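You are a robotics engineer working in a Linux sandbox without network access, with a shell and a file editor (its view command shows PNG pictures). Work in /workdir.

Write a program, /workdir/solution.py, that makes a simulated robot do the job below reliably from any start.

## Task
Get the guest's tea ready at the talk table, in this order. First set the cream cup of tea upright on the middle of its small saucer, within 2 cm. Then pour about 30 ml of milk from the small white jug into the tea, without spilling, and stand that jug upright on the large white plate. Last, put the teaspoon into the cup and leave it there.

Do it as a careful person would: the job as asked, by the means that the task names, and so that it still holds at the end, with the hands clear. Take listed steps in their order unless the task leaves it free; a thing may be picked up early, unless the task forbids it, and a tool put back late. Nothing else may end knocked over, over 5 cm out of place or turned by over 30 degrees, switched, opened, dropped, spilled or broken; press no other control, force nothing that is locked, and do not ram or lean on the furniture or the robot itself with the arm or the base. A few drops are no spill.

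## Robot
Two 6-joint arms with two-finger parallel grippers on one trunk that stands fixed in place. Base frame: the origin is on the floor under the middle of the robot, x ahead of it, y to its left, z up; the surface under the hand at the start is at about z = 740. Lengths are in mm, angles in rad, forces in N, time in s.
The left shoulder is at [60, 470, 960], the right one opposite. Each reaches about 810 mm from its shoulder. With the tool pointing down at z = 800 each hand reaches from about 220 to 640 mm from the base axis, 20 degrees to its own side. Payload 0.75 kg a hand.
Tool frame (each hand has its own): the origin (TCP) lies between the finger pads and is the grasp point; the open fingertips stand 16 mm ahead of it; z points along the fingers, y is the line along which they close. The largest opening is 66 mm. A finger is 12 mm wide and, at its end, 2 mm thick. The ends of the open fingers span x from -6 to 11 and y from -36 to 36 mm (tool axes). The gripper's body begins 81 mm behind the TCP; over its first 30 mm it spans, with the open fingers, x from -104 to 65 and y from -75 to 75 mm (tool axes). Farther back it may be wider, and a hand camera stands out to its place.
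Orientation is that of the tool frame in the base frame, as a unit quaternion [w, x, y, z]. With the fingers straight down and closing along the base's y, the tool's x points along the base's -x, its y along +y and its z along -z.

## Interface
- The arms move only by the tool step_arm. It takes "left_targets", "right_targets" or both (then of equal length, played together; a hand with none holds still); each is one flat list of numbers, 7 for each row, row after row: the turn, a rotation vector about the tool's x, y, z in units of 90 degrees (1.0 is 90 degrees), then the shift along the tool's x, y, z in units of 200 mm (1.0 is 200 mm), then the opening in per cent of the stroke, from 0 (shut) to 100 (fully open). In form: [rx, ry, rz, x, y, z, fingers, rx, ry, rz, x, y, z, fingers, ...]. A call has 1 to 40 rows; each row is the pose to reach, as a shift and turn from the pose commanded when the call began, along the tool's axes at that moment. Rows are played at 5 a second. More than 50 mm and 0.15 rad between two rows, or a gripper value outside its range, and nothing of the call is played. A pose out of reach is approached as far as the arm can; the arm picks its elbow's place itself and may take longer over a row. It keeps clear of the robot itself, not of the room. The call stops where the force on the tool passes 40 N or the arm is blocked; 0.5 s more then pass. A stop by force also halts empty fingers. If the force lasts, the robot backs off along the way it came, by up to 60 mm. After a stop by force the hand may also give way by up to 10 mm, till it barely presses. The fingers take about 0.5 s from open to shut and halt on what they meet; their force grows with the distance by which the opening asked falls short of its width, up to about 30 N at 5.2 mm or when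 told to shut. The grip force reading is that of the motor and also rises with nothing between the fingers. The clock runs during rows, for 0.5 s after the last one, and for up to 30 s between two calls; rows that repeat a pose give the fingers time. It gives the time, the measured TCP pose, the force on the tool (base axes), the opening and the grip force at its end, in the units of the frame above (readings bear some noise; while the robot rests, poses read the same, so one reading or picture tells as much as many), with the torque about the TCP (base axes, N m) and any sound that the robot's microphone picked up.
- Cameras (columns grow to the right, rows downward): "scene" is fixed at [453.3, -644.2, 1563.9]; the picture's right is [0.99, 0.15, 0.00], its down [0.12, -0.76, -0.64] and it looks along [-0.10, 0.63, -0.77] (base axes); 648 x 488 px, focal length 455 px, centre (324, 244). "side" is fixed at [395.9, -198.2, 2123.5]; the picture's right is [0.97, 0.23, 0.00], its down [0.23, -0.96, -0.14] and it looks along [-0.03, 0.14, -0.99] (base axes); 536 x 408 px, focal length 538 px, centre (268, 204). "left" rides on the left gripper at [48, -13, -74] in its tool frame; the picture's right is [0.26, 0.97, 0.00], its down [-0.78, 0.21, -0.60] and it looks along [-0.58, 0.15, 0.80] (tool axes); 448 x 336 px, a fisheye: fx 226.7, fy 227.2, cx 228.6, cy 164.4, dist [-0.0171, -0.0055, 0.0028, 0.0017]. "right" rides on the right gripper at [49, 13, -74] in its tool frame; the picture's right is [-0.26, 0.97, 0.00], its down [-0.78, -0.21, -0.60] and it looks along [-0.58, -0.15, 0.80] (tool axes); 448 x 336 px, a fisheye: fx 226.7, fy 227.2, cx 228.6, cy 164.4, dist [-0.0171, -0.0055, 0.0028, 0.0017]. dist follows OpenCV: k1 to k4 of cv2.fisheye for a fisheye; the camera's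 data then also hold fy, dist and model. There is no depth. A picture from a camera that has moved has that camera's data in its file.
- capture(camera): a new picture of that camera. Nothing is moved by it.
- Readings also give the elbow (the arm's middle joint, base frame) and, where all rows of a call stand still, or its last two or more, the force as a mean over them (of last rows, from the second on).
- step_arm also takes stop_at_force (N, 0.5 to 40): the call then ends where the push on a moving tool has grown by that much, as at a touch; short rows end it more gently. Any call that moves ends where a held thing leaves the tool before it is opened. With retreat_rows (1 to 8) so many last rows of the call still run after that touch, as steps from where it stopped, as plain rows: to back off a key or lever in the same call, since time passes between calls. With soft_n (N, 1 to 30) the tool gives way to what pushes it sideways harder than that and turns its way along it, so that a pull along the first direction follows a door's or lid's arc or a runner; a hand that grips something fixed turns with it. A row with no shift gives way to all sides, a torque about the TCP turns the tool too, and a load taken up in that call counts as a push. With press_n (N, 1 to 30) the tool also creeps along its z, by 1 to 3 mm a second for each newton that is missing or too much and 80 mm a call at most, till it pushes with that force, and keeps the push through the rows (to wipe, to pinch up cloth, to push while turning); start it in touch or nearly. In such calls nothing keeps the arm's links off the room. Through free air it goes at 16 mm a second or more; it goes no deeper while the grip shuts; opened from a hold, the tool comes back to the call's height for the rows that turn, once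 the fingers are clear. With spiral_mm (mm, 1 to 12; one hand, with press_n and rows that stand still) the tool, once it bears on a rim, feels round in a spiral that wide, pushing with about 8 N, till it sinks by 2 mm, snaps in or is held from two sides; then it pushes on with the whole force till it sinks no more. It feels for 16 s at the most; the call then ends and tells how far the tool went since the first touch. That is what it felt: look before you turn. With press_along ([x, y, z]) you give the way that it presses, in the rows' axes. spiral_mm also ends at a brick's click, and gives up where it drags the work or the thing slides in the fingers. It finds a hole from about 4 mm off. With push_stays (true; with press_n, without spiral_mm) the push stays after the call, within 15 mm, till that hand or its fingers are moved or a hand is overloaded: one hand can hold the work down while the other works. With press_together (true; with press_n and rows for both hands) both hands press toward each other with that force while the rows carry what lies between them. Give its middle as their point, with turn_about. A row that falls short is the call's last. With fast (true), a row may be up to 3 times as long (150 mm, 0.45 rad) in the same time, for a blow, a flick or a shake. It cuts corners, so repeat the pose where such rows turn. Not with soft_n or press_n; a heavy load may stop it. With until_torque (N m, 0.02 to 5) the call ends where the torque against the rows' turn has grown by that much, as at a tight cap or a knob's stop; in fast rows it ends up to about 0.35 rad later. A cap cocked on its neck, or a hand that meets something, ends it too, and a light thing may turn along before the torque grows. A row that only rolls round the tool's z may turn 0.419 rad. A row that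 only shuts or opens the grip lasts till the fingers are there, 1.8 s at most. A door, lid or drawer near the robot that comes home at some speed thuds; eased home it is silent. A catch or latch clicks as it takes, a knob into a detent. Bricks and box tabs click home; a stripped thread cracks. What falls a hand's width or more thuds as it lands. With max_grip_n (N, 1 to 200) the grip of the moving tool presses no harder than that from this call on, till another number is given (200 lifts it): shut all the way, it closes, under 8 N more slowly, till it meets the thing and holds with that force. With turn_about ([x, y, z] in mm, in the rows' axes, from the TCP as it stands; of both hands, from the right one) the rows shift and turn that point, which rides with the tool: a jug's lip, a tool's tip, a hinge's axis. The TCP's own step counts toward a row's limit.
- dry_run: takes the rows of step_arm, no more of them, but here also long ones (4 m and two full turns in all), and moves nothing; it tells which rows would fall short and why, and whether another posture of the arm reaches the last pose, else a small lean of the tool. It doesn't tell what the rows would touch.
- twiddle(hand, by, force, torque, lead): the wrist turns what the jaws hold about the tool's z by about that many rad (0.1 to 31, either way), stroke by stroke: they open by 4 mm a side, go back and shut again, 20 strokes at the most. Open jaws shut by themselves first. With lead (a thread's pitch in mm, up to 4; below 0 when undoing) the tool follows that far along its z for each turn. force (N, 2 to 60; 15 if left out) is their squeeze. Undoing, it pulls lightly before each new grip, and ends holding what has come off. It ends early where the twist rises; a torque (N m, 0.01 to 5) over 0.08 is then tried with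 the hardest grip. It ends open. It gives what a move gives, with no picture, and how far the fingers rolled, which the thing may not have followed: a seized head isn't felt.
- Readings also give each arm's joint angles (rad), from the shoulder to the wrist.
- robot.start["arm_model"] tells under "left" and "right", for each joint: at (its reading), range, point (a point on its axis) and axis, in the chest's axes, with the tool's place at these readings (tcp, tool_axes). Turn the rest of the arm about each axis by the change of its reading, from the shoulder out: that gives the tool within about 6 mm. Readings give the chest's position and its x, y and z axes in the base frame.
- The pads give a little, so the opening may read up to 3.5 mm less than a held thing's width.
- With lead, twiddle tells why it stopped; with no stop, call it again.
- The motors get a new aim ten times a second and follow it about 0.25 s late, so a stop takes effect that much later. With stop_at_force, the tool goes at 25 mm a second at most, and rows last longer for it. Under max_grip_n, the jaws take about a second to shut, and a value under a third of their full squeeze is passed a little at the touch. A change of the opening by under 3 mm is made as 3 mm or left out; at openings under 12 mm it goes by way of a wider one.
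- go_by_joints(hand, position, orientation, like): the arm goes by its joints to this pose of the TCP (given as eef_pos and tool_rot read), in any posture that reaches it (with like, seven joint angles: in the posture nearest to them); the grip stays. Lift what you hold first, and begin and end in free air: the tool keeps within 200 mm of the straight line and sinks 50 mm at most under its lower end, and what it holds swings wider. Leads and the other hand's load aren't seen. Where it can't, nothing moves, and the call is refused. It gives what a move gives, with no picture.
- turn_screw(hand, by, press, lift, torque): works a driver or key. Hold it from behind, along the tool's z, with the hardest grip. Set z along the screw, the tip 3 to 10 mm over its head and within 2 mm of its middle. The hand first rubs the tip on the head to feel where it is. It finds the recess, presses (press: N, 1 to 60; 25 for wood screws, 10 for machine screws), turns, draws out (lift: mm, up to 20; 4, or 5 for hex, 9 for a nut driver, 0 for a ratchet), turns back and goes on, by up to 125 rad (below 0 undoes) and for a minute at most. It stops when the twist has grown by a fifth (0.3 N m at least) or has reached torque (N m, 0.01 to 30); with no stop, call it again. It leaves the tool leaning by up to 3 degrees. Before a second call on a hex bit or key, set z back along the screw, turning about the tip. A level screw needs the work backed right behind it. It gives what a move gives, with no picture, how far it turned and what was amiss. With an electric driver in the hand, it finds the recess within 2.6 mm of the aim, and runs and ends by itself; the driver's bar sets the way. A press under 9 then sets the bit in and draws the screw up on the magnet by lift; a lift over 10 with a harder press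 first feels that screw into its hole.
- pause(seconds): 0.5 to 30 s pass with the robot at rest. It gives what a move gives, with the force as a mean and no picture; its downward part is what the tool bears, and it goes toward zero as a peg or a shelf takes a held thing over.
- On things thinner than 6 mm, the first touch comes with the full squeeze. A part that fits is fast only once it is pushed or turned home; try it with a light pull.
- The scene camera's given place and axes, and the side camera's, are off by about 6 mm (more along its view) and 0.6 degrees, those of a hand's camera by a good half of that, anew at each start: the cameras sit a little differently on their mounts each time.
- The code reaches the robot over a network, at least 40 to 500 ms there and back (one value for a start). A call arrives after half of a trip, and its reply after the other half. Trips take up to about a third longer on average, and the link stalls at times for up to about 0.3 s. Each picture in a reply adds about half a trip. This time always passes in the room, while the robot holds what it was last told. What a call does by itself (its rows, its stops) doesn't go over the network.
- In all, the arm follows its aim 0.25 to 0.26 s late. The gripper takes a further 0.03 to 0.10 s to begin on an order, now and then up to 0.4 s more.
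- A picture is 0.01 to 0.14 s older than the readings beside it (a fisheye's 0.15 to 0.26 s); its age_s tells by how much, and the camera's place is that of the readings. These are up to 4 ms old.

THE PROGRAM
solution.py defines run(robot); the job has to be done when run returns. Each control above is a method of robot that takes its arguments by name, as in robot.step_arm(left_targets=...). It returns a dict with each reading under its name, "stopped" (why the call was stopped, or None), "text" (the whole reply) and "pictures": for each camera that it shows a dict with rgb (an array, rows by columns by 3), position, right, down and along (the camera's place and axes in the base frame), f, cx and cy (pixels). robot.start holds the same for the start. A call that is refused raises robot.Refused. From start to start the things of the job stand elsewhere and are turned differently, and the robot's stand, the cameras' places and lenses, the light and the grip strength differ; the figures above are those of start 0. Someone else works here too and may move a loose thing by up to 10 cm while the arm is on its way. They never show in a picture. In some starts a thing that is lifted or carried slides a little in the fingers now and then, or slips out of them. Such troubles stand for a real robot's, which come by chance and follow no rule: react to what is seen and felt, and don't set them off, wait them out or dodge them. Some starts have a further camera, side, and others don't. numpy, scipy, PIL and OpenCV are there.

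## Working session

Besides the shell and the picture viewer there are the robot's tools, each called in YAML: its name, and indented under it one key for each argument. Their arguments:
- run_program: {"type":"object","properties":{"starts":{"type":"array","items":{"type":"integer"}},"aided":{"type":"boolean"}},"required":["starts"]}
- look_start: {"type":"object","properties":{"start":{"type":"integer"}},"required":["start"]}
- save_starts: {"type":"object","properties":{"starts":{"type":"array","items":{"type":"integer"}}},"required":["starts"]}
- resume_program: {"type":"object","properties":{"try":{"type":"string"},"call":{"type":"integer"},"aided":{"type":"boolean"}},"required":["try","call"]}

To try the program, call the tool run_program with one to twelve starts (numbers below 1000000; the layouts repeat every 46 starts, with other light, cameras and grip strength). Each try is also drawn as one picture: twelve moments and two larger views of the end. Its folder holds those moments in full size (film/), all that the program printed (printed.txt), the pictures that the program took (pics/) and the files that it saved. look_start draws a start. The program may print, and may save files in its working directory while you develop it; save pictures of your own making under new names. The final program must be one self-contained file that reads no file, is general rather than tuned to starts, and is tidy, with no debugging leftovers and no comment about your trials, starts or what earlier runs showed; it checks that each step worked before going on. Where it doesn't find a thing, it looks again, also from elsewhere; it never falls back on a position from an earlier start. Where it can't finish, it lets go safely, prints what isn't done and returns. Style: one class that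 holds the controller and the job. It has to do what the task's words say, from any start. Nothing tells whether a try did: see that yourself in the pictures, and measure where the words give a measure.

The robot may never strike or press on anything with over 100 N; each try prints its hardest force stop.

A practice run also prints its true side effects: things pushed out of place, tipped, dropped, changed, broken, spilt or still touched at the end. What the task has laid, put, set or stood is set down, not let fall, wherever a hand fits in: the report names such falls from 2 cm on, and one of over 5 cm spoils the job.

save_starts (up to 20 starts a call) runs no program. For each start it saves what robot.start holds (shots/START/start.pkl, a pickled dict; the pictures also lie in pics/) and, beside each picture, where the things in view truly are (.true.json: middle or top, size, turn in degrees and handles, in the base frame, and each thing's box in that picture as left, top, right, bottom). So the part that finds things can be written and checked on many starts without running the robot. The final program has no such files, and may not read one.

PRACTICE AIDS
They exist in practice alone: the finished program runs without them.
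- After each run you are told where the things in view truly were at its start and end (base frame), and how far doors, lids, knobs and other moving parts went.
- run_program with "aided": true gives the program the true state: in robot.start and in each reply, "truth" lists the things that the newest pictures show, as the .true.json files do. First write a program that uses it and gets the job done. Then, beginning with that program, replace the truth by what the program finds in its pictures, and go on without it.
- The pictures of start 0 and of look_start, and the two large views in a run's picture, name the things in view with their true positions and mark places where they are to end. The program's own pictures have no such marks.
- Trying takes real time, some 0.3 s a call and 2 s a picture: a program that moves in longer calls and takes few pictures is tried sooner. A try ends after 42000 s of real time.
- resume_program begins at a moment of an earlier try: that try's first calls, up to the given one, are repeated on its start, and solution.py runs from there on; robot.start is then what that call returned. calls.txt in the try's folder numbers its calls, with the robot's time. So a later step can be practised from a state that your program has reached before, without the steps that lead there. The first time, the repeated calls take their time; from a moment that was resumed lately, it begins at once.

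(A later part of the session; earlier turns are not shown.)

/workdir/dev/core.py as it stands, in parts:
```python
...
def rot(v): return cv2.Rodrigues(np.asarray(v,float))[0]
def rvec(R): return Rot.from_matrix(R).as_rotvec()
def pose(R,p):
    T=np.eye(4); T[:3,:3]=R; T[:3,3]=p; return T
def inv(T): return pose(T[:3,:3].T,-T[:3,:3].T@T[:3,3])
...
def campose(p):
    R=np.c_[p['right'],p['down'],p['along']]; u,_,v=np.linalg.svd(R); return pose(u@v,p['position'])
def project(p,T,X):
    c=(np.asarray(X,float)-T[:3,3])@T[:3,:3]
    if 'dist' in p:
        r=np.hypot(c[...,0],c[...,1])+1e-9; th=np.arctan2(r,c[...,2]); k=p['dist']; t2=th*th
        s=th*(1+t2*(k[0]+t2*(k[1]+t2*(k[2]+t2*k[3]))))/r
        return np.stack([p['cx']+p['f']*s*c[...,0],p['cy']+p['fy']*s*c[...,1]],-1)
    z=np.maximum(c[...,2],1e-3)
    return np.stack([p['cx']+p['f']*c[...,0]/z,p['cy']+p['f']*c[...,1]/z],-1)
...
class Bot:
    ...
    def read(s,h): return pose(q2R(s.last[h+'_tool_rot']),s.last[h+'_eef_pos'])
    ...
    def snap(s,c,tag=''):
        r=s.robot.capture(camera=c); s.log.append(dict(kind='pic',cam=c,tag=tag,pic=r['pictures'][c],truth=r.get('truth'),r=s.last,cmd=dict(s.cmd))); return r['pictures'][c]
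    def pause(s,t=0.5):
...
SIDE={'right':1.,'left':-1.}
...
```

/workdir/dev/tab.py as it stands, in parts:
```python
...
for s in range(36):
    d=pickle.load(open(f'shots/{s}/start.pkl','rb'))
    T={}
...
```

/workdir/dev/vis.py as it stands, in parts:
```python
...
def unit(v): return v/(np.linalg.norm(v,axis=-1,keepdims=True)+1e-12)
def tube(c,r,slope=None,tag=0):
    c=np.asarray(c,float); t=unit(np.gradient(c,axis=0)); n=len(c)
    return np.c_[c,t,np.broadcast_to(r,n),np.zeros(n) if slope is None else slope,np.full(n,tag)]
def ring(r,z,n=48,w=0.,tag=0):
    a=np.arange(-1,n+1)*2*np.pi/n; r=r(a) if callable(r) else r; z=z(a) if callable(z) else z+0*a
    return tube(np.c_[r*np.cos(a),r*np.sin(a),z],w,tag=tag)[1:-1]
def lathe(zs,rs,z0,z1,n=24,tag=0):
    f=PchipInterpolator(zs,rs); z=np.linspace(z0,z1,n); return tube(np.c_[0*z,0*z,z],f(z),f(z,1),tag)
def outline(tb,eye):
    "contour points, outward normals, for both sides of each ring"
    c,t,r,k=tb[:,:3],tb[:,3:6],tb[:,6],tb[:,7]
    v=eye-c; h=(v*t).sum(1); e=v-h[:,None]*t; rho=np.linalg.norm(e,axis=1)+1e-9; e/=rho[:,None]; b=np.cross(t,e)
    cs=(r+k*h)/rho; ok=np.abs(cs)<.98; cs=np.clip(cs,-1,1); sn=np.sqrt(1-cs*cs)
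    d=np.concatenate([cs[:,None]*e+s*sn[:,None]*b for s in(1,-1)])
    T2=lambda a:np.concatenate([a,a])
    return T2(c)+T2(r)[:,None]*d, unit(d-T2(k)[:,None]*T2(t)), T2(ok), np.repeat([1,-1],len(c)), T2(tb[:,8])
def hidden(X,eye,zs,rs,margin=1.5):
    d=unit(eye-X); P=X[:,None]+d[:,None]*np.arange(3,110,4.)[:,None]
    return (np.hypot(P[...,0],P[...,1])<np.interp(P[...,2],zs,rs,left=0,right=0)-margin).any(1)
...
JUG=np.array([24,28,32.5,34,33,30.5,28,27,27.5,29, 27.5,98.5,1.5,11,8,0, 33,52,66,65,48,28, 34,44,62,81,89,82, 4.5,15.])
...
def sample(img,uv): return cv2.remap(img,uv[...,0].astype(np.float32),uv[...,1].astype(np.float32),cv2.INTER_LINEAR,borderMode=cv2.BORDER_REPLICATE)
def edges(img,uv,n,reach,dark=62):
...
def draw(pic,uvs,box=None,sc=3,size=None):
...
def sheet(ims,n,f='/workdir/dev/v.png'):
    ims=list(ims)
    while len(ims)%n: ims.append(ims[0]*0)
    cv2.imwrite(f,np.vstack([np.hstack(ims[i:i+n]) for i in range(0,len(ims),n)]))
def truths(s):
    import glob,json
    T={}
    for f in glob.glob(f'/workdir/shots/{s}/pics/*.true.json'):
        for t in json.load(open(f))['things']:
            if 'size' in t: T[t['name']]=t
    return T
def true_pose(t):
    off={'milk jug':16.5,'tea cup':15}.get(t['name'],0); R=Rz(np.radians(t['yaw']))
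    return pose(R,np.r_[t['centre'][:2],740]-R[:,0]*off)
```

run_program:
  starts: [1,5,20]
  aided: true

```text
start 1: the program ran to its end; ended at 257 s after 118 calls; force stops 0; side effects: none; picture: runs/005_start1/film.png
truly, at the start (base frame, mm): tea cup middle [519.0, 210.0, 777.0], turned -90.0 degrees; saucer middle [512.0, 31.0, 751.0], turned 15.0 degrees; milk jug middle [586.0, -135.0, 790.0], turned 115.0 degrees; side plate middle [344.0, -250.0, 750.0], turned 22.0 degrees; teaspoon middle [347.0, -37.0, 747.0], turned 81.0 degrees
truly, at the end (base frame, mm): tea cup middle [519.0, 210.0, 777.0], turned -90.0 degrees; saucer middle [512.0, 31.0, 751.0], turned 15.0 degrees; milk jug middle [586.0, -135.0, 790.0], turned 115.0 degrees; side plate middle [344.0, -250.0, 750.0], turned 22.0 degrees; teaspoon middle [347.0, -37.0, 747.0], turned 81.0 degrees; mixed whites fan deck cover middle [357.0, 465.0, 747.0], turned to 0.0 degrees (shut 0.0, open 360.0); flyer middle [323.0, -513.0, 760.0], its own corners [[272.0, -407.0, 760.0], [269.0, -617.0, 760.0], [374.0, -619.0, 760.0], [377.0, -409.0, 760.0]], 100% lying open; flyer middle [335.0, -516.0, 760.0], its own corners [[280.0, -412.0, 760.0], [285.0, -622.0, 760.0], [390.0, -620.0, 760.0], [385.0, -410.0, 760.0]], 100% lying open; paper colour leaf middle [475.0, 401.0, 743.0], turned to 0.0 degrees (shut 0.0, open 360.0); cool whites fan deck cover middle [467.0, 418.0, 743.0], turned to 0.0 degrees (shut 0.0, open 360.0); banded flyer bundle middle [317.0, -512.0, 750.0], turned -90.0 degrees; dove colour leaf middle [486.0, 388.0, 742.0], turned to 0.0 degrees (shut 0.0, open 360.0); mist colour leaf middle [500.0, 378.0, 742.0], turned to 0.0 degrees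 (shut 0.0, open 360.0); salt colour leaf middle [516.0, 373.0, 742.0], turned to 0.0 degrees (shut 0.0, open 360.0); cloud colour leaf middle [534.0, 372.0, 741.0], turned to 0.0 degrees (shut 0.0, open 360.0); thank you card middle [490.0, -529.0, 777.0], turned -97.0 degrees
truly, parts that move: mixed whites fan deck cover turns from 0 (shut) to 360 (open) degrees: 0 at the start, 0 to 0 on the way, 0 at the end; salt colour leaf turns from 0 (shut) to 360 (open) degrees: 0 at the start, 0 to 0 on the way, 0 at the end; snow colour leaf turns from 0 (shut) to 360 (open) degrees: 0 at the start, 0 to 0 on the way, 0 at the end; chalk colour leaf turns from 0 (shut) to 360 (open) degrees: 0 at the start, 0 to 0 on the way, 0 at the end; almond colour leaf turns from 0 (shut) to 360 (open) degrees: 0 at the start, 0 to 0 on the way, 0 at the end; oat milk colour leaf turns from 0 (shut) to 360 (open) degrees: 0 at the start, 0 to 0 on the way, 0 at the end; paper colour leaf turns from 0 (shut) to 360 (open) degrees: 0 at the start, 0 to 0 on the way, 0 at the end; cool whites fan deck cover turns from 0 (shut) to 360 (open) degrees: 0 at the start, 0 to 0 on the way, 0 at the end

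start 5: the program ran to its end; ended at 247 s after 113 calls; force stops 0; side effects: none; picture: runs/005_start5/film.png
truly, at the start (base frame, mm): tea cup middle [382.0, 139.0, 777.0], turned -90.0 degrees; saucer middle [549.0, -27.0, 751.0], turned 80.0 degrees; milk jug middle [622.0, -188.0, 790.0], turned 109.0 degrees; side plate middle [404.0, -262.0, 750.0], turned -160.0 degrees; teaspoon middle [349.0, -40.0, 747.0], turned -121.0 degrees; mixed whites fan deck cover middle [407.0, 415.0, 747.0], turned to 0.0 degrees (shut 0.0, open 360.0); salt colour leaf middle [407.0, 415.0, 747.0], turned to 0.0 degrees (shut 0.0, open 360.0); snow colour leaf middle [407.0, 415.0, 746.0], turned to 0.0 degrees (shut 0.0, open 360.0); almond colour leaf middle [407.0, 415.0, 743.0], turned to 0.0 degrees (shut 0.0, open 360.0); oat milk colour leaf middle [407.0, 415.0, 742.0], turned to 0.0 degrees (shut 0.0, open 360.0); mixed whites fan deck middle [407.0, 415.0, 745.0], turned -180.0 degrees; paper colour leaf middle [524.0, 351.0, 743.0], turned to 0.0 degrees (shut 0.0, open 360.0); dove colour leaf middle [536.0, 338.0, 742.0], turned to 0.0 degrees (shut 0.0, open 360.0); cool whites fan deck cover middle [517.0, 368.0, 743.0], turned to 0.0 degrees (shut 0.0, open 360.0)
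truly, at the end (base frame, mm): tea cup middle [382.0, 139.0, 777.0], turned -90.0 degrees; saucer middle [549.0, -27.0, 751.0], turned 80.0 degrees; milk jug middle [622.0, -188.0, 790.0], turned 109.0 degrees; side plate middle [404.0, -262.0, 750.0], turned -160.0 degrees; teaspoon middle [349.0, -40.0, 747.0], turned -121.0 degrees; mixed whites fan deck cover middle [407.0, 415.0, 747.0], turned to 0.0 degrees (shut 0.0, open 360.0); salt colour leaf middle [407.0, 415.0, 747.0], turned to 0.0 degrees (shut 0.0, open 360.0); snow colour leaf middle [407.0, 415.0, 746.0], turned to 0.0 degrees (shut 0.0, open 360.0); almond colour leaf middle [407.0, 415.0, 743.0], turned to 0.0 degrees (shut 0.0, open 360.0); oat milk colour leaf middle [407.0, 415.0, 742.0], turned to 0.0 degrees (shut 0.0, open 360.0); mixed whites fan deck middle [407.0, 415.0, 745.0], turned -180.0 degrees; ivory colour leaf middle [370.0, 507.0, 741.0], turned to -0.0 degrees (shut 0.0, open 360.0); cool whites fan deck cover middle [517.0, 368.0, 743.0], turned to 0.0 degrees (shut 0.0, open 360.0); paper colour leaf middle [524.0, 351.0, 743.0], turned to 0.0 degrees (shut 0.0, open 360.0); cool whites fan deck middle [517.0, 368.0, 743.0], turned -165.0 degrees; oat milk colour leaf middle [372.0, 526.0, 741.0], turned to -0.0 degrees (shut 0.0, open 360.0)
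truly, parts that move: mixed whites fan deck cover turns from 0 (shut) to 360 (open) degrees: 0 at the start, 0 to 0 on the way, 0 at the end; salt colour leaf turns from 0 (shut) to 360 (open) degrees: 0 at the start, 0 to 0 on the way, 0 at the end; snow colour leaf turns from 0 (shut) to 360 (open) degrees: 0 at the start, 0 to 0 on the way, 0 at the end; almond colour leaf turns from 0 (shut) to 360 (open) degrees: 0 at the start, 0 to 0 on the way, 0 at the end; oat milk colour leaf turns from 0 (shut) to 360 (open) degrees: 0 at the start, 0 to 0 on the way, 0 at the end; paper colour leaf turns from 0 (shut) to 360 (open) degrees: 0 at the start, 0 to 0 on the way, 0 at the end; dove colour leaf turns from 0 (shut) to 360 (open) degrees: 0 at the start, 0 to 0 on the way, 0 at the end; cool whites fan deck cover turns from 0 (shut) to 360 (open) degrees: 0 at the start, 0 to 0 on the way, 0 at the end

start 20: the program ran to its end; ended at 279 s after 118 calls; force stops 0; side effects: none; picture: runs/005_start20/film.png
truly, at the start (base frame, mm): tea cup middle [403.0, 179.0, 777.0], turned -90.0 degrees; saucer middle [504.0, 19.0, 751.0], turned 76.0 degrees; milk jug middle [538.0, -143.0, 790.0], turned 76.0 degrees; side plate middle [319.0, -212.0, 750.0], turned 85.0 degrees; teaspoon middle [296.0, 33.0, 747.0], turned 84.0 degrees; mist colour leaf middle [450.0, 378.0, 742.0], turned to 0.0 degrees (shut 0.0, open 360.0); dove colour leaf middle [436.0, 388.0, 742.0], turned to 0.0 degrees (shut 0.0, open 360.0); salt colour leaf middle [466.0, 373.0, 742.0], turned to 0.0 degrees (shut 0.0, open 360.0); paper colour leaf middle [424.0, 401.0, 743.0], turned to 0.0 degrees (shut 0.0, open 360.0); cloud colour leaf middle [483.0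, 372.0, 741.0], turned to 0.0 degrees (shut 0.0, open 360.0); cool whites fan deck cover middle [417.0, 418.0, 743.0], turned to 0.0 degrees (shut 0.0, open 360.0); cool whites fan deck middle [417.0, 418.0, 743.0], turned -165.0 degrees; frost colour leaf middle [500.0, 377.0, 741.0], turned to -0.0 degrees (shut 0.0, open 360.0); tall glass middle [646.0, -86.0, 815.0], turned -90.0 degrees; snow colour leaf middle [515.0, 385.0, 741.0], turned to -0.0 degrees (shut 0.0, open 360.0); mixed whites fan deck cover middle [307.0, 465.0, 747.0], turned to 0.0 degrees (shut 0.0, open 360.0)
truly, at the end (base frame, mm): tea cup middle [403.0, 179.0, 777.0], turned -90.0 degrees; saucer middle [551.0, 43.0, 751.0], turned 75.0 degrees; milk jug middle [538.0, -143.0, 790.0], turned 76.0 degrees; side plate middle [319.0, -212.0, 750.0], turned 85.0 degrees; teaspoon middle [296.0, 33.0, 747.0], turned 84.0 degrees; paper colour leaf middle [424.0, 401.0, 743.0], turned to 0.0 degrees (shut 0.0, open 360.0); dove colour leaf middle [436.0, 388.0, 742.0], turned to 0.0 degrees (shut 0.0, open 360.0); cool whites fan deck cover middle [417.0, 418.0, 743.0], turned to 0.0 degrees (shut 0.0, open 360.0); mixed whites fan deck cover middle [307.0, 465.0, 747.0], turned to 0.0 degrees (shut 0.0, open 360.0); salt colour leaf middle [307.0, 465.0, 747.0], turned to 0.0 degrees (shut 0.0, open 360.0); snow colour leaf middle [307.0, 465.0, 746.0], turned to 0.0 degrees (shut 0.0, open 360.0); cool whites fan deck middle [417.0, 418.0, 743.0], turned -165.0 degrees; mist colour leaf middle [450.0, 378.0, 742.0], turned to 0.0 degrees (shut 0.0, open 360.0); chalk colour leaf middle [307.0, 465.0, 744.0], turned to 0.0 degrees (shut 0.0, open 360.0); almond colour leaf middle [307.0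, 465.0, 743.0], turned to 0.0 degrees (shut 0.0, open 360.0); oat milk colour leaf middle [307.0, 465.0, 742.0], turned to 0.0 degrees (shut 0.0, open 360.0)
truly, parts that move: mist colour leaf turns from 0 (shut) to 360 (open) degrees: 0 at the start, 0 to 0 on the way, 0 at the end; dove colour leaf turns from 0 (shut) to 360 (open) degrees: 0 at the start, 0 to 0 on the way, 0 at the end; salt colour leaf turns from 0 (shut) to 360 (open) degrees: 0 at the start, 0 to 0 on the way, 0 at the end; paper colour leaf turns from 0 (shut) to 360 (open) degrees: 0 at the start, 0 to 0 on the way, 0 at the end; cloud colour leaf turns from 0 (shut) to 360 (open) degrees: 0 at the start, 0 to 0 on the way, 0 at the end; cool whites fan deck cover turns from 0 (shut) to 360 (open) degrees: 0 at the start, 0 to 0 on the way, 0 at the end; frost colour leaf turns from 0 (shut) to 360 (open) degrees: -0 at the start, -0 to -0 on the way, -0 at the end; snow colour leaf turns from 0 (shut) to 360 (open) degrees: -0 at the start, -0 to -0 on the way, 0 at the end
```

```bash
cd /workdir
cat > dev/t3.py <<'E'
from vis import *
def view(p,X,span,n=300):
    T=campose(p); z=X-T[:3,3]; f=n*np.linalg.norm(z)/span; z=unit(z); x=unit(np.cross(z,[0,0,1.])); R=np.c_[x,np.cross(z,x),z]
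    u,v=np.meshgrid(np.arange(n)-n/2,np.arange(n)-n/2); D=np.stack([u/f,v/f,np.ones_like(u)],-1)@R.T
    m=project(p,T,T[:3,3]+D*100).astype(np.float32); return cv2.remap(p['rgb'][:,:,::-1],m[...,0],m[...,1],cv2.INTER_CUBIC)
if __name__=='__main__':
  o=[]
  for tag,sp,k in(('teaspoon',170,12),('tea cup',150,12)):
    a=[]
    for s in(1,5,20):
        for e in pickle.load(open(f'runs/005_start{s}/log.pkl','rb')):
            if e['kind']=='pic' and e['tag']==tag and (tag=='teaspoon' or e['cam']=='right' or len(a)%2==0 or 1): a.append(view(e['pic'],np.array(truths(s)[tag]['centre']),sp))
    o+=a[::max(1,len(a)//k)][:k] if tag=='teaspoon' else (a[5:7]+a[12:14]+a[-2:]+a[0:12:2])[:k]
  sheet(o,6)
E
python3 dev/t3.py
```

```text
(no output)
```

View /workdir/dev/v.png

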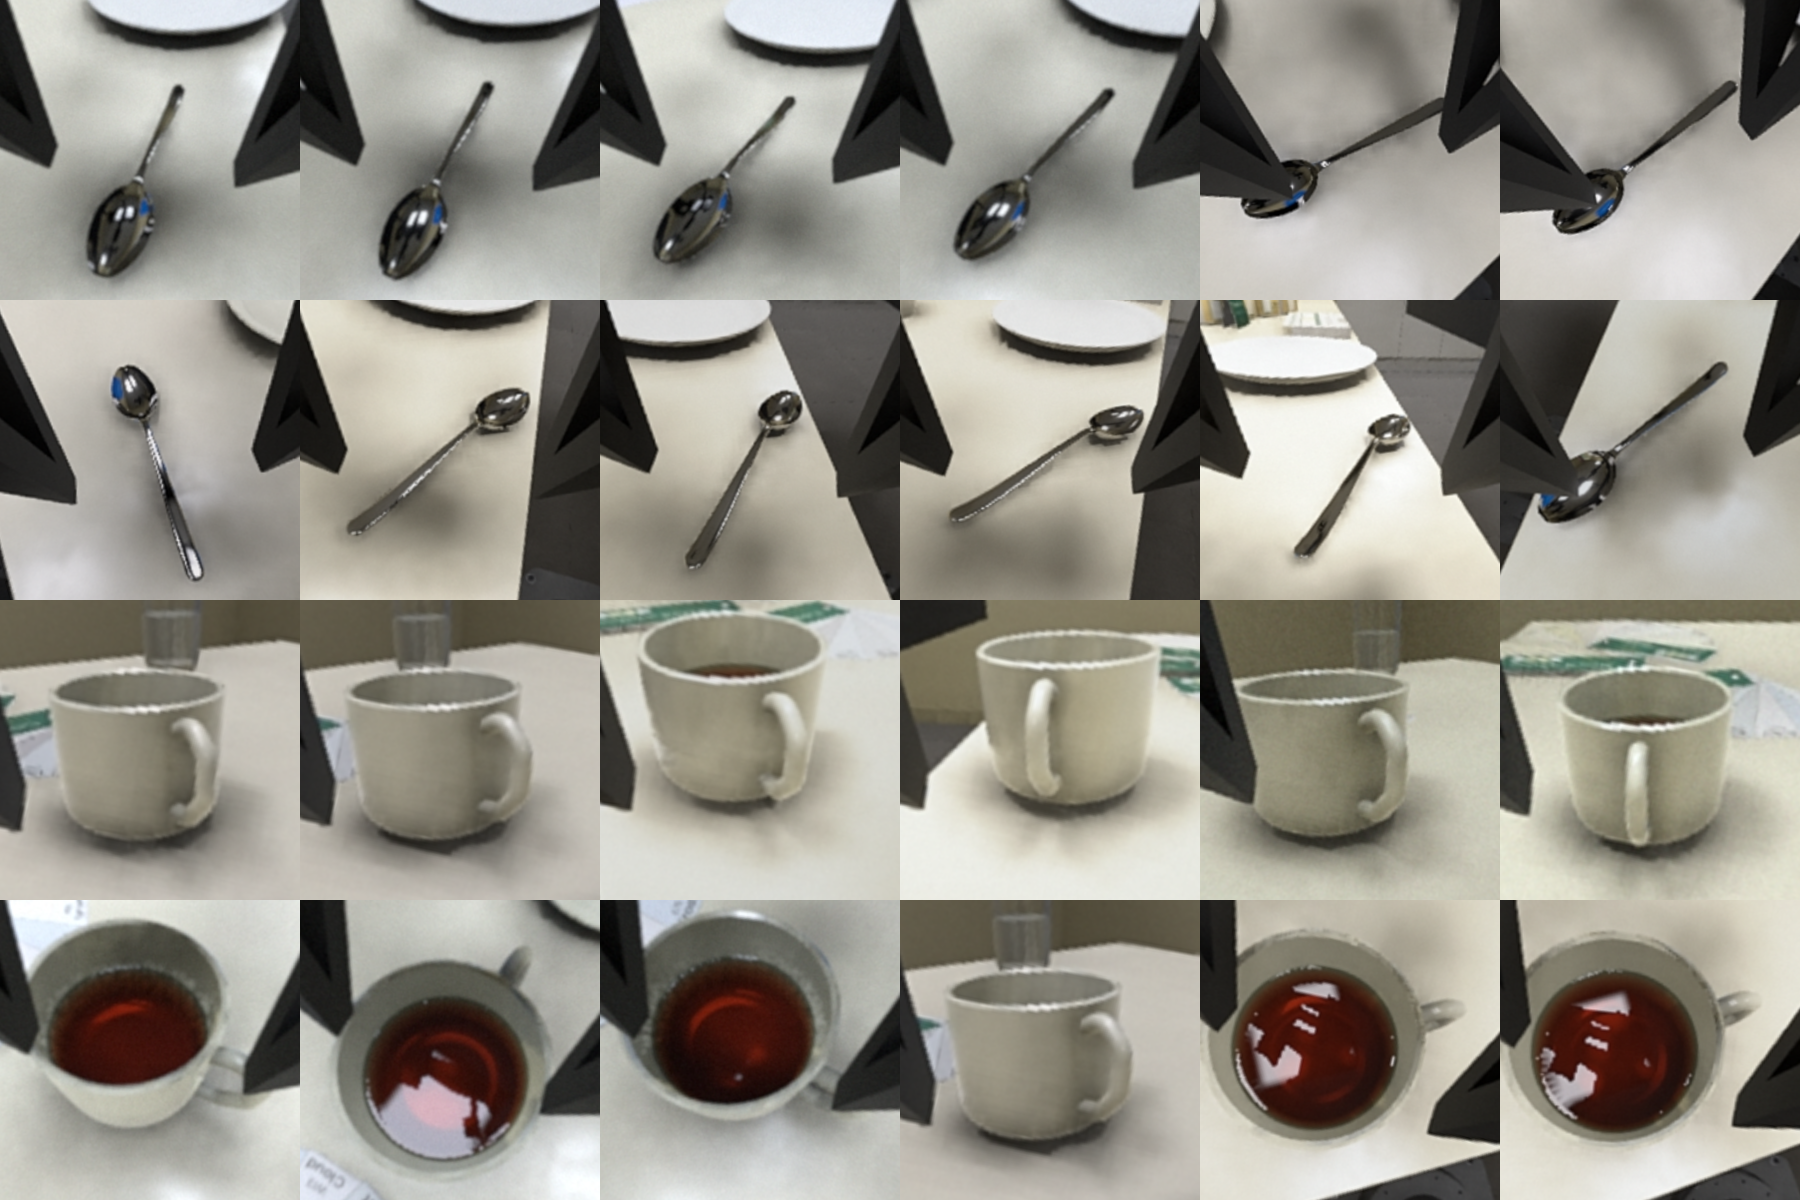

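```bash
cd /workdir; cat > dev/bundle.py <<'E'
from vis import *
import scipy.sparse as sp, scipy.sparse.linalg as spl
np.set_printoptions(suppress=True,linewidth=200,precision=2)
def cup_model(p):
    zs=[0,5,12,22,36,54,71]; rs=[30,p[0]+p[2]*.6,*p[3:8]]
    hx=p[11:17]; hz=p[17:23]; u=np.linspace(0,5,28); f=CubicSpline(np.arange(6),np.c_[hx,hz])(u)
    return NS(tb=np.vstack([lathe(zs[2:],rs[2:],14,68,20),ring(p[8],p[9],64,p[10],1),tube(np.c_[f[:,0],0*u,f[:,1]],p[23],tag=2),ring(p[0],p[1],48,p[2],5)]),zs=zs,rs=rs)
CUP=np.array([32,12,7, 39,40,41,42,43, 41,71,2, 40,56,68,68,56,40, 16,20,32,52,62,62, 4.5])
def dish_model(p):
    return NS(tb=ring(lambda a:p[0]+p[3]*np.cos(2*a),p[1],72,p[2],4),zs=[0,p[1]],rs=[p[0]*.55,p[0]-1])
def spoon_model(p):
    a=np.radians(np.linspace(-155,155,26)); bowl=np.c_[p[0]+p[1]*np.cos(a),p[2]*np.sin(a)*(1-p[3]/10*np.cos(a)),p[4]+p[5]*np.cos(a)]
    xs=[-66,-50,-25,0,18]; x=np.linspace(-65,17,16); w=PchipInterpolator(xs,p[6:11])(x); z=PchipInterpolator(xs,p[11:16])(x)
    a=np.radians(np.linspace(120,240,5)); end=np.c_[p[16]+4+4*np.cos(a),p[6]*np.sin(a),p[11]+0*a]
    return NS(tb=np.vstack([tube(bowl,0,tag=6),tube(np.c_[x,w,z][::-1],.6,tag=6),tube(end,.6,tag=6),tube(np.c_[x,-w,z],.6,tag=6)]),zs=[0,1],rs=[0,0])
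SPOON=np.array([46,24,14.5,1.5,9,0, 4.5,4.5,3.5,2.5,2, 3,6,10,12,11, -70.])
MODELS={'milk jug':(jug_model,JUG),'tea cup':(cup_model,CUP),'saucer':(dish_model,np.array([64,19.5,1,0.])),'side plate':(dish_model,np.array([98.5,18.5,1,0.])),'teaspoon':(spoon_model,SPOON)}
def contour(m,Tw,pic,Tc):
    eye=(inv(Tw)@Tc)[:3,3]; X,N,ok,side,tag=outline(m.tb,eye)
    rad=np.hypot(X[:,0],X[:,1]); t=np.vstack([m.tb[:,3:6]]*2); outw=(np.cross(t,[0,0,1.])*N).sum(1)>0
    if tag[0]<6: ok&=~hidden(X,eye,m.zs,m.rs)
    ok&=~((tag==2)&(rad<np.interp(X[:,2],m.zs,m.rs)+3))
    ok&=~((tag>=3)&~outw)
    ok&=~((tag==5)&(N[:,2]>-.1))
    if m.tb[:,8].max()==3: ok&=~((tag==0)&(X[:,2]>76)&(X[:,0]<-0.65*rad))&(tag!=3)
    Xw=X@Tw[:3,:3].T+Tw[:3,3]; uv=project(pic,Tc,Xw); n=unit(project(pic,Tc,Xw+.3*N@Tw[:3,:3].T)-uv)
    H,W=pic['rgb'].shape[:2]; ok&=(uv[:,0]>3)&(uv[:,0]<W-4)&(uv[:,1]>3)&(uv[:,1]<H-4)&((Xw-Tc[:3,3])@Tc[:3,2]>10)
    if 'mask' in pic: ok&=sample(pic['mask'],uv[None])[0]<.5
    return Xw,uv,n,ok,tag
def others(name,Xw,poses,ms,Tc):
    h=np.zeros(len(Xw),bool)
    for k in('milk jug','tea cup'):
        if k!=name:
            B=inv(poses[k]); X=Xw@B[:3,:3].T+B[:3,3]; e=(B@Tc)[:3,3]; d=e-X; t=np.clip(-(X[:,:2]*d[:,:2]).sum(1)/(d[:,:2]**2).sum(1),0,1); P=X+t[:,None]*d
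            h|=(np.hypot(P[:,0],P[:,1])<60)&(P[:,2]<130)
    return h
def coarse(v,ms):
    pic=v.pic; T0=v.T0; g=v.img.mean(2); gx=cv2.Sobel(g,cv2.CV_32F,1,0)/8; gy=cv2.Sobel(g,cv2.CV_32F,0,1)/8; mg=np.hypot(gx,gy)
    G=np.dstack([gx*gx-gy*gy,2*gx*gy])/(mg*mg+9)[...,None]*(1-pic['mask'])[...,None]
    C=[contour(ms[k],v.poses[k],pic,T0) for k in ms]; X=np.vstack([c[0][c[3]] for c in C])[::2]; n=np.vstack([c[2][c[3]] for c in C])[::2]; n2=np.c_[n[:,0]**2-n[:,1]**2,2*n[:,0]*n[:,1]]
    rng=np.random.default_rng(0); mu=np.zeros(6); sd=np.r_[[.04]*3,[5]*3]
    for blur in(4,3,2,1.5,1,1):
        Gb=cv2.GaussianBlur(G,(0,0),blur); S=mu+sd*rng.normal(size=(1500,6))
        R=Rot.from_rotvec(S[:,:3]).as_matrix(); Y=np.einsum('snj,sjk->snk',X[None]-T0[:3,3]-S[:,None,3:],R)+T0[:3,3]
        sc=(sample(Gb,project(pic,T0,Y))*n2).sum(-1).mean(1); top=S[np.argsort(-sc)[:30]]; mu=top[:8].mean(0); sd=top.std(0)*1.1+np.r_[[.001]*3,[.2]*3]
    return pose(rot(mu[:3])@T0[:3,:3],T0[:3,3]+mu[3:])
def load():
    V=[]
    for run,s in(('004',0),('005',1),('005',5),('005',20)):
        P=[e for e in pickle.load(open(f'runs/{run}_start{s}/log.pkl','rb')) if e['kind']=='pic']; TR=truths(s)
        if s==0: P=P[:20]
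        for h in SIDE:
            med=np.percentile([e['pic']['rgb'].max(2) for e in P if e['cam']==h],80,axis=0); mk=cv2.dilate((med<85).astype(np.float32),np.ones((9,9)))
            for e in P:
                if e['cam']==h: e['pic']['mask']=mk
        for e in P:
            TR.update({t['name']:t for t in e['truth'] if 'size' in t})
            V.append(NS(s=s,cam=e['cam'],e=e,pic=e['pic'],T0=campose(e['pic']),poses={k:true_pose(TR[k]) for k in MODELS}))
    for s in range(36):
        pic=pickle.load(open(f'shots/{s}/start.pkl','rb'))['pictures']['scene']; TR=truths(s)
        V.append(NS(s=s,cam='scene',e=None,pic=pic,T0=campose(pic),poses={k:true_pose(TR[k]) for k in MODELS}))
    for v in V:
        if 'mask' not in v.pic: v.pic['mask']=cv2.dilate(cv2.morphologyEx((v.pic['rgb'].max(2)<90).astype(np.float32),cv2.MORPH_OPEN,np.ones((25,25))),np.ones((5,5)))
        v.img=cv2.GaussianBlur(v.pic['rgb'].astype(np.float32),(0,0),.6)
    return V
def shift(T,dx): return T@pose(np.eye(3),[dx,0,0])
if __name__=='__main__':
    V=load(); par={k:np.r_[m[1],0.] for k,m in MODELS.items()}; build=lambda k,p:MODELS[k][0](p[:-1])
    ms={k:build(k,par[k]) for k in par}
    for v in V: v.T=coarse(v,ms)
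    off={}; n=0
    for k in par: off[k]=n; n+=len(par[k])
    p0=np.concatenate(list(par.values()))
    for it,reach in enumerate([6,5,4,4,3,3,2.5,2,2,2]):
        ms={k:build(k,par[k]) for k in par}; dm={k:[build(k,par[k]+.05*np.eye(len(par[k]))[j]) for j in range(len(par[k])-1)] for k in par}
        H=np.diag(np.full(n,1/2.**2)); g=-(np.concatenate(list(par.values()))-p0)/2.**2; back=[]; res=[]
        for v in V:
            A=[];B=[];r=[];W=[]
            for k in par:
                Tw=shift(v.poses[k],par[k][-1]); X,uv,nn,ok,tag=contour(ms[k],Tw,v.pic,v.T); ok&=~others(k,X,v.poses,ms,v.T)
                if ok.sum()<10: continue
                X,uv,nn=X[ok],uv[ok],nn[ok]; d,w=edges(v.img,uv,nn,reach,dark=-1)
                Gx=np.stack([((project(v.pic,v.T,X+.01*e)-uv)*nn).sum(1)/.01 for e in np.eye(3)],1)
                A.append(-np.c_[np.cross(X-v.T[:3,3],Gx),Gx]); b=np.zeros((len(X),n)); eye=(inv(Tw)@v.T)[:3,3]; X0=outline(ms[k].tb,eye)[0][ok]
                for j,m2 in enumerate(dm[k]): b[:,off[k]+j]=(((outline(m2.tb,eye)[0][ok]-X0)@Tw[:3,:3].T)*Gx).sum(1)/.05
                b[:,off[k]+len(par[k])-1]=Gx@Tw[:3,0]; B.append(b); r.append(d); W.append(w/(1+(d/(reach*.35))**2)**2)
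            A,B,r,W=np.vstack(A),np.vstack(B),np.concatenate(r),np.concatenate(W)*.3
            pr=np.r_[[1/.05**2]*3,[1/8.**2]*3] if v.cam in SIDE else np.r_[[1/.01**2]*3,[1/8.**2]*3]
            cur=np.r_[rvec(v.T[:3,:3]@v.T0[:3,:3].T),v.T[:3,3]-v.T0[:3,3]]
            Ci=np.linalg.inv((A.T*W)@A+np.diag(pr)); a=(A.T*W)@r-pr*cur; AB=(A.T*W)@B; v.C=Ci; v.q=W.mean()/.3
            if it>1 and v.q>.4: H+=(B.T*W)@B-AB.T@Ci@AB; g+=(B.T*W)@r-AB.T@Ci@a
            back.append((Ci,a,AB)); res.append(v.q)
        dp=np.linalg.solve(H,g)
        for k in par: par[k]=par[k]+dp[off[k]:off[k]+len(par[k])]
        for v,(Ci,a,AB) in zip(V,back):
            d=Ci@(a-AB@dp); v.T=pose(rot(d[:3])@v.T[:3,:3],v.T[:3,3]+d[3:])
        print(it,np.percentile(res,[10,50,90]),np.abs(dp).max(),flush=True)
    for k in par: print(k,par[k])
    for v in V: del v.img
    pickle.dump((par,V),open('dev/bundle.pkl','wb'))
    ms={k:build(k,par[k]) for k in par}; o=[]
    for k,c in(('milk jug',6),('tea cup',6),('teaspoon',3),('saucer',2),('side plate',1)):
        a=[v for v in V if v.e and (v.e['tag']==k or k=='milk jug' and v.e['tag'][:3]=='jug')]
        for v in a[1::len(a)//c][:c]:
            X,uv,nn,ok,tag=contour(ms[k],shift(v.poses[k],par[k][-1]),v.pic,v.T); o.append(draw(v.pic,[(uv[ok],(0,0,255))],size=300))
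    sheet(o,6)
E
export OMP_NUM_THREADS=1; time python3 dev/bundle.py
```

```text
Traceback (most recent call last):
  File "/workdir/dev/bundle.py", line 87, in <module>
    A,B,r,W=np.vstack(A),np.vstack(B),np.concatenate(r),np.concatenate(W)*.3
            ~~~~~~~~~^^^
ValueError: need at least one array to concatenate

real	0m40.543s
user	0m36.939s
sys	0m2.938s
```

View /workdir/dev/v.png

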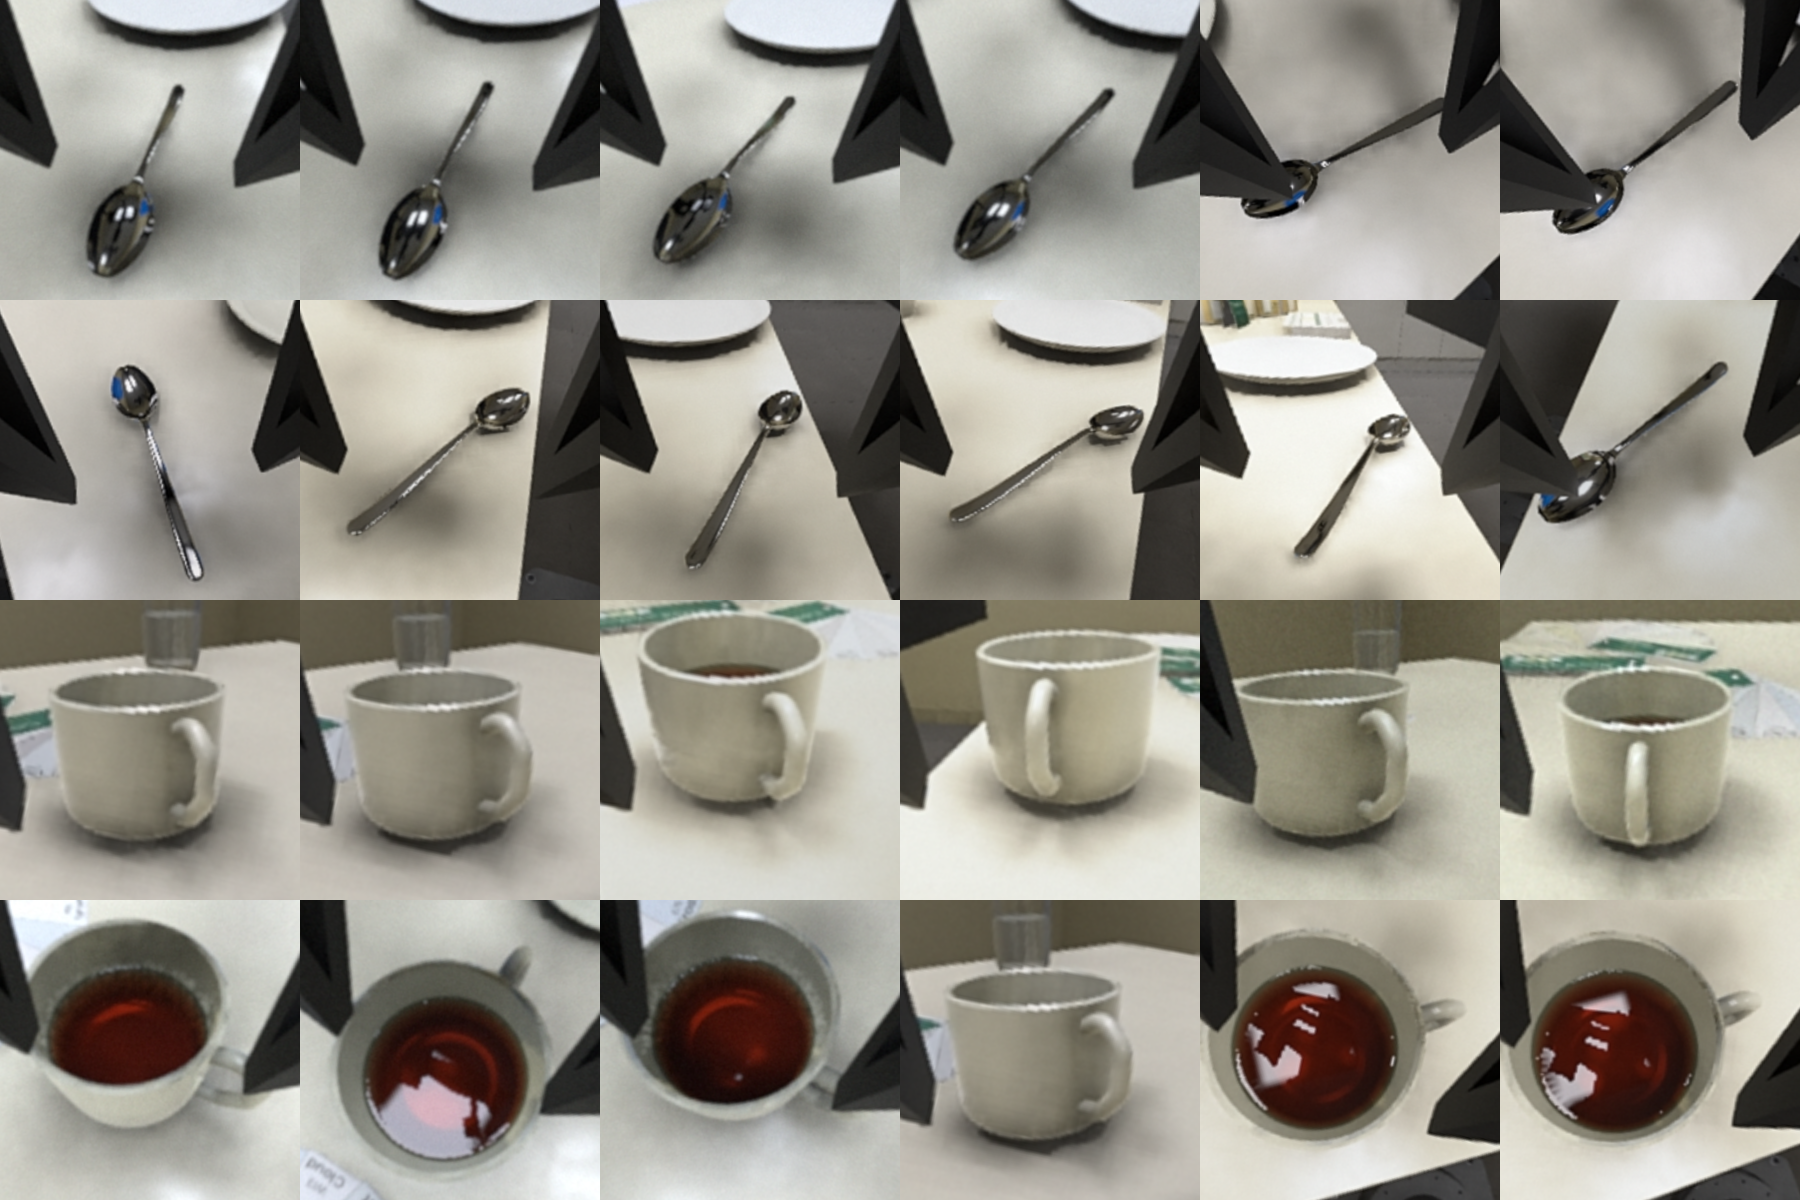

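```bash
cd /workdir; python3 - <<'E'
s=open('dev/bundle.py').read()
s=s.replace("A=[];B=[];r=[];W=[]","A=[np.zeros((1,6))];B=[np.zeros((1,n))];r=[[0.]];W=[[0.]]")
open('dev/bundle.py','w').write(s)
E
export OMP_NUM_THREADS=1; rm dev/v.png; time python3 dev/bundle.py
```

```text
0 [0.44 0.58 0.69] 0.0
1 [0.42 0.56 0.67] 0.0
2 [0.39 0.52 0.63] 1.6896220344212038
3 [0.44 0.58 0.69] 0.9920340696781472
4 [0.39 0.53 0.65] 0.6641038259738665
5 [0.4  0.55 0.67] 0.8256533608191695
6 [0.36 0.51 0.64] 0.9593368282861287
7 [0.31 0.46 0.59] 0.47939267580202855
8 [0.31 0.48 0.59] 0.47011215446096083
9 [0.32 0.49 0.59] 0.5925625745976717
milk jug [26.74 30.16 33.89 36.52 35.73 33.24 30.71 28.57 29.32 30.13 28.56 99.29  0.87  8.06  7.39  0.48 32.83 55.11 69.97 64.95 48.09 27.56 33.67 40.08 61.06 80.77 88.88 82.58  4.96 15.31 -1.45]
tea cup [31.92 13.25  8.43 40.81 41.8  41.76 42.4  44.04 41.49 72.08  1.1  40.19 54.26 64.21 67.49 58.11 40.23 15.98 21.23 34.2  52.72 64.46 61.14  3.95  0.71]
saucer [64.03 18.22  1.63 -0.03 -0.1 ]
side plate [98.05 19.75  1.17 -0.09  0.09]
teaspoon [ 45.69  22.27  13.62   0.76   9.94   0.09   3.48   3.47   2.57   1.51   1.24   2.58   2.51   6.8   11.33  13.68 -69.4    1.25]
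real	1m0.626s
user	0m57.919s
sys	0m2.529s
```

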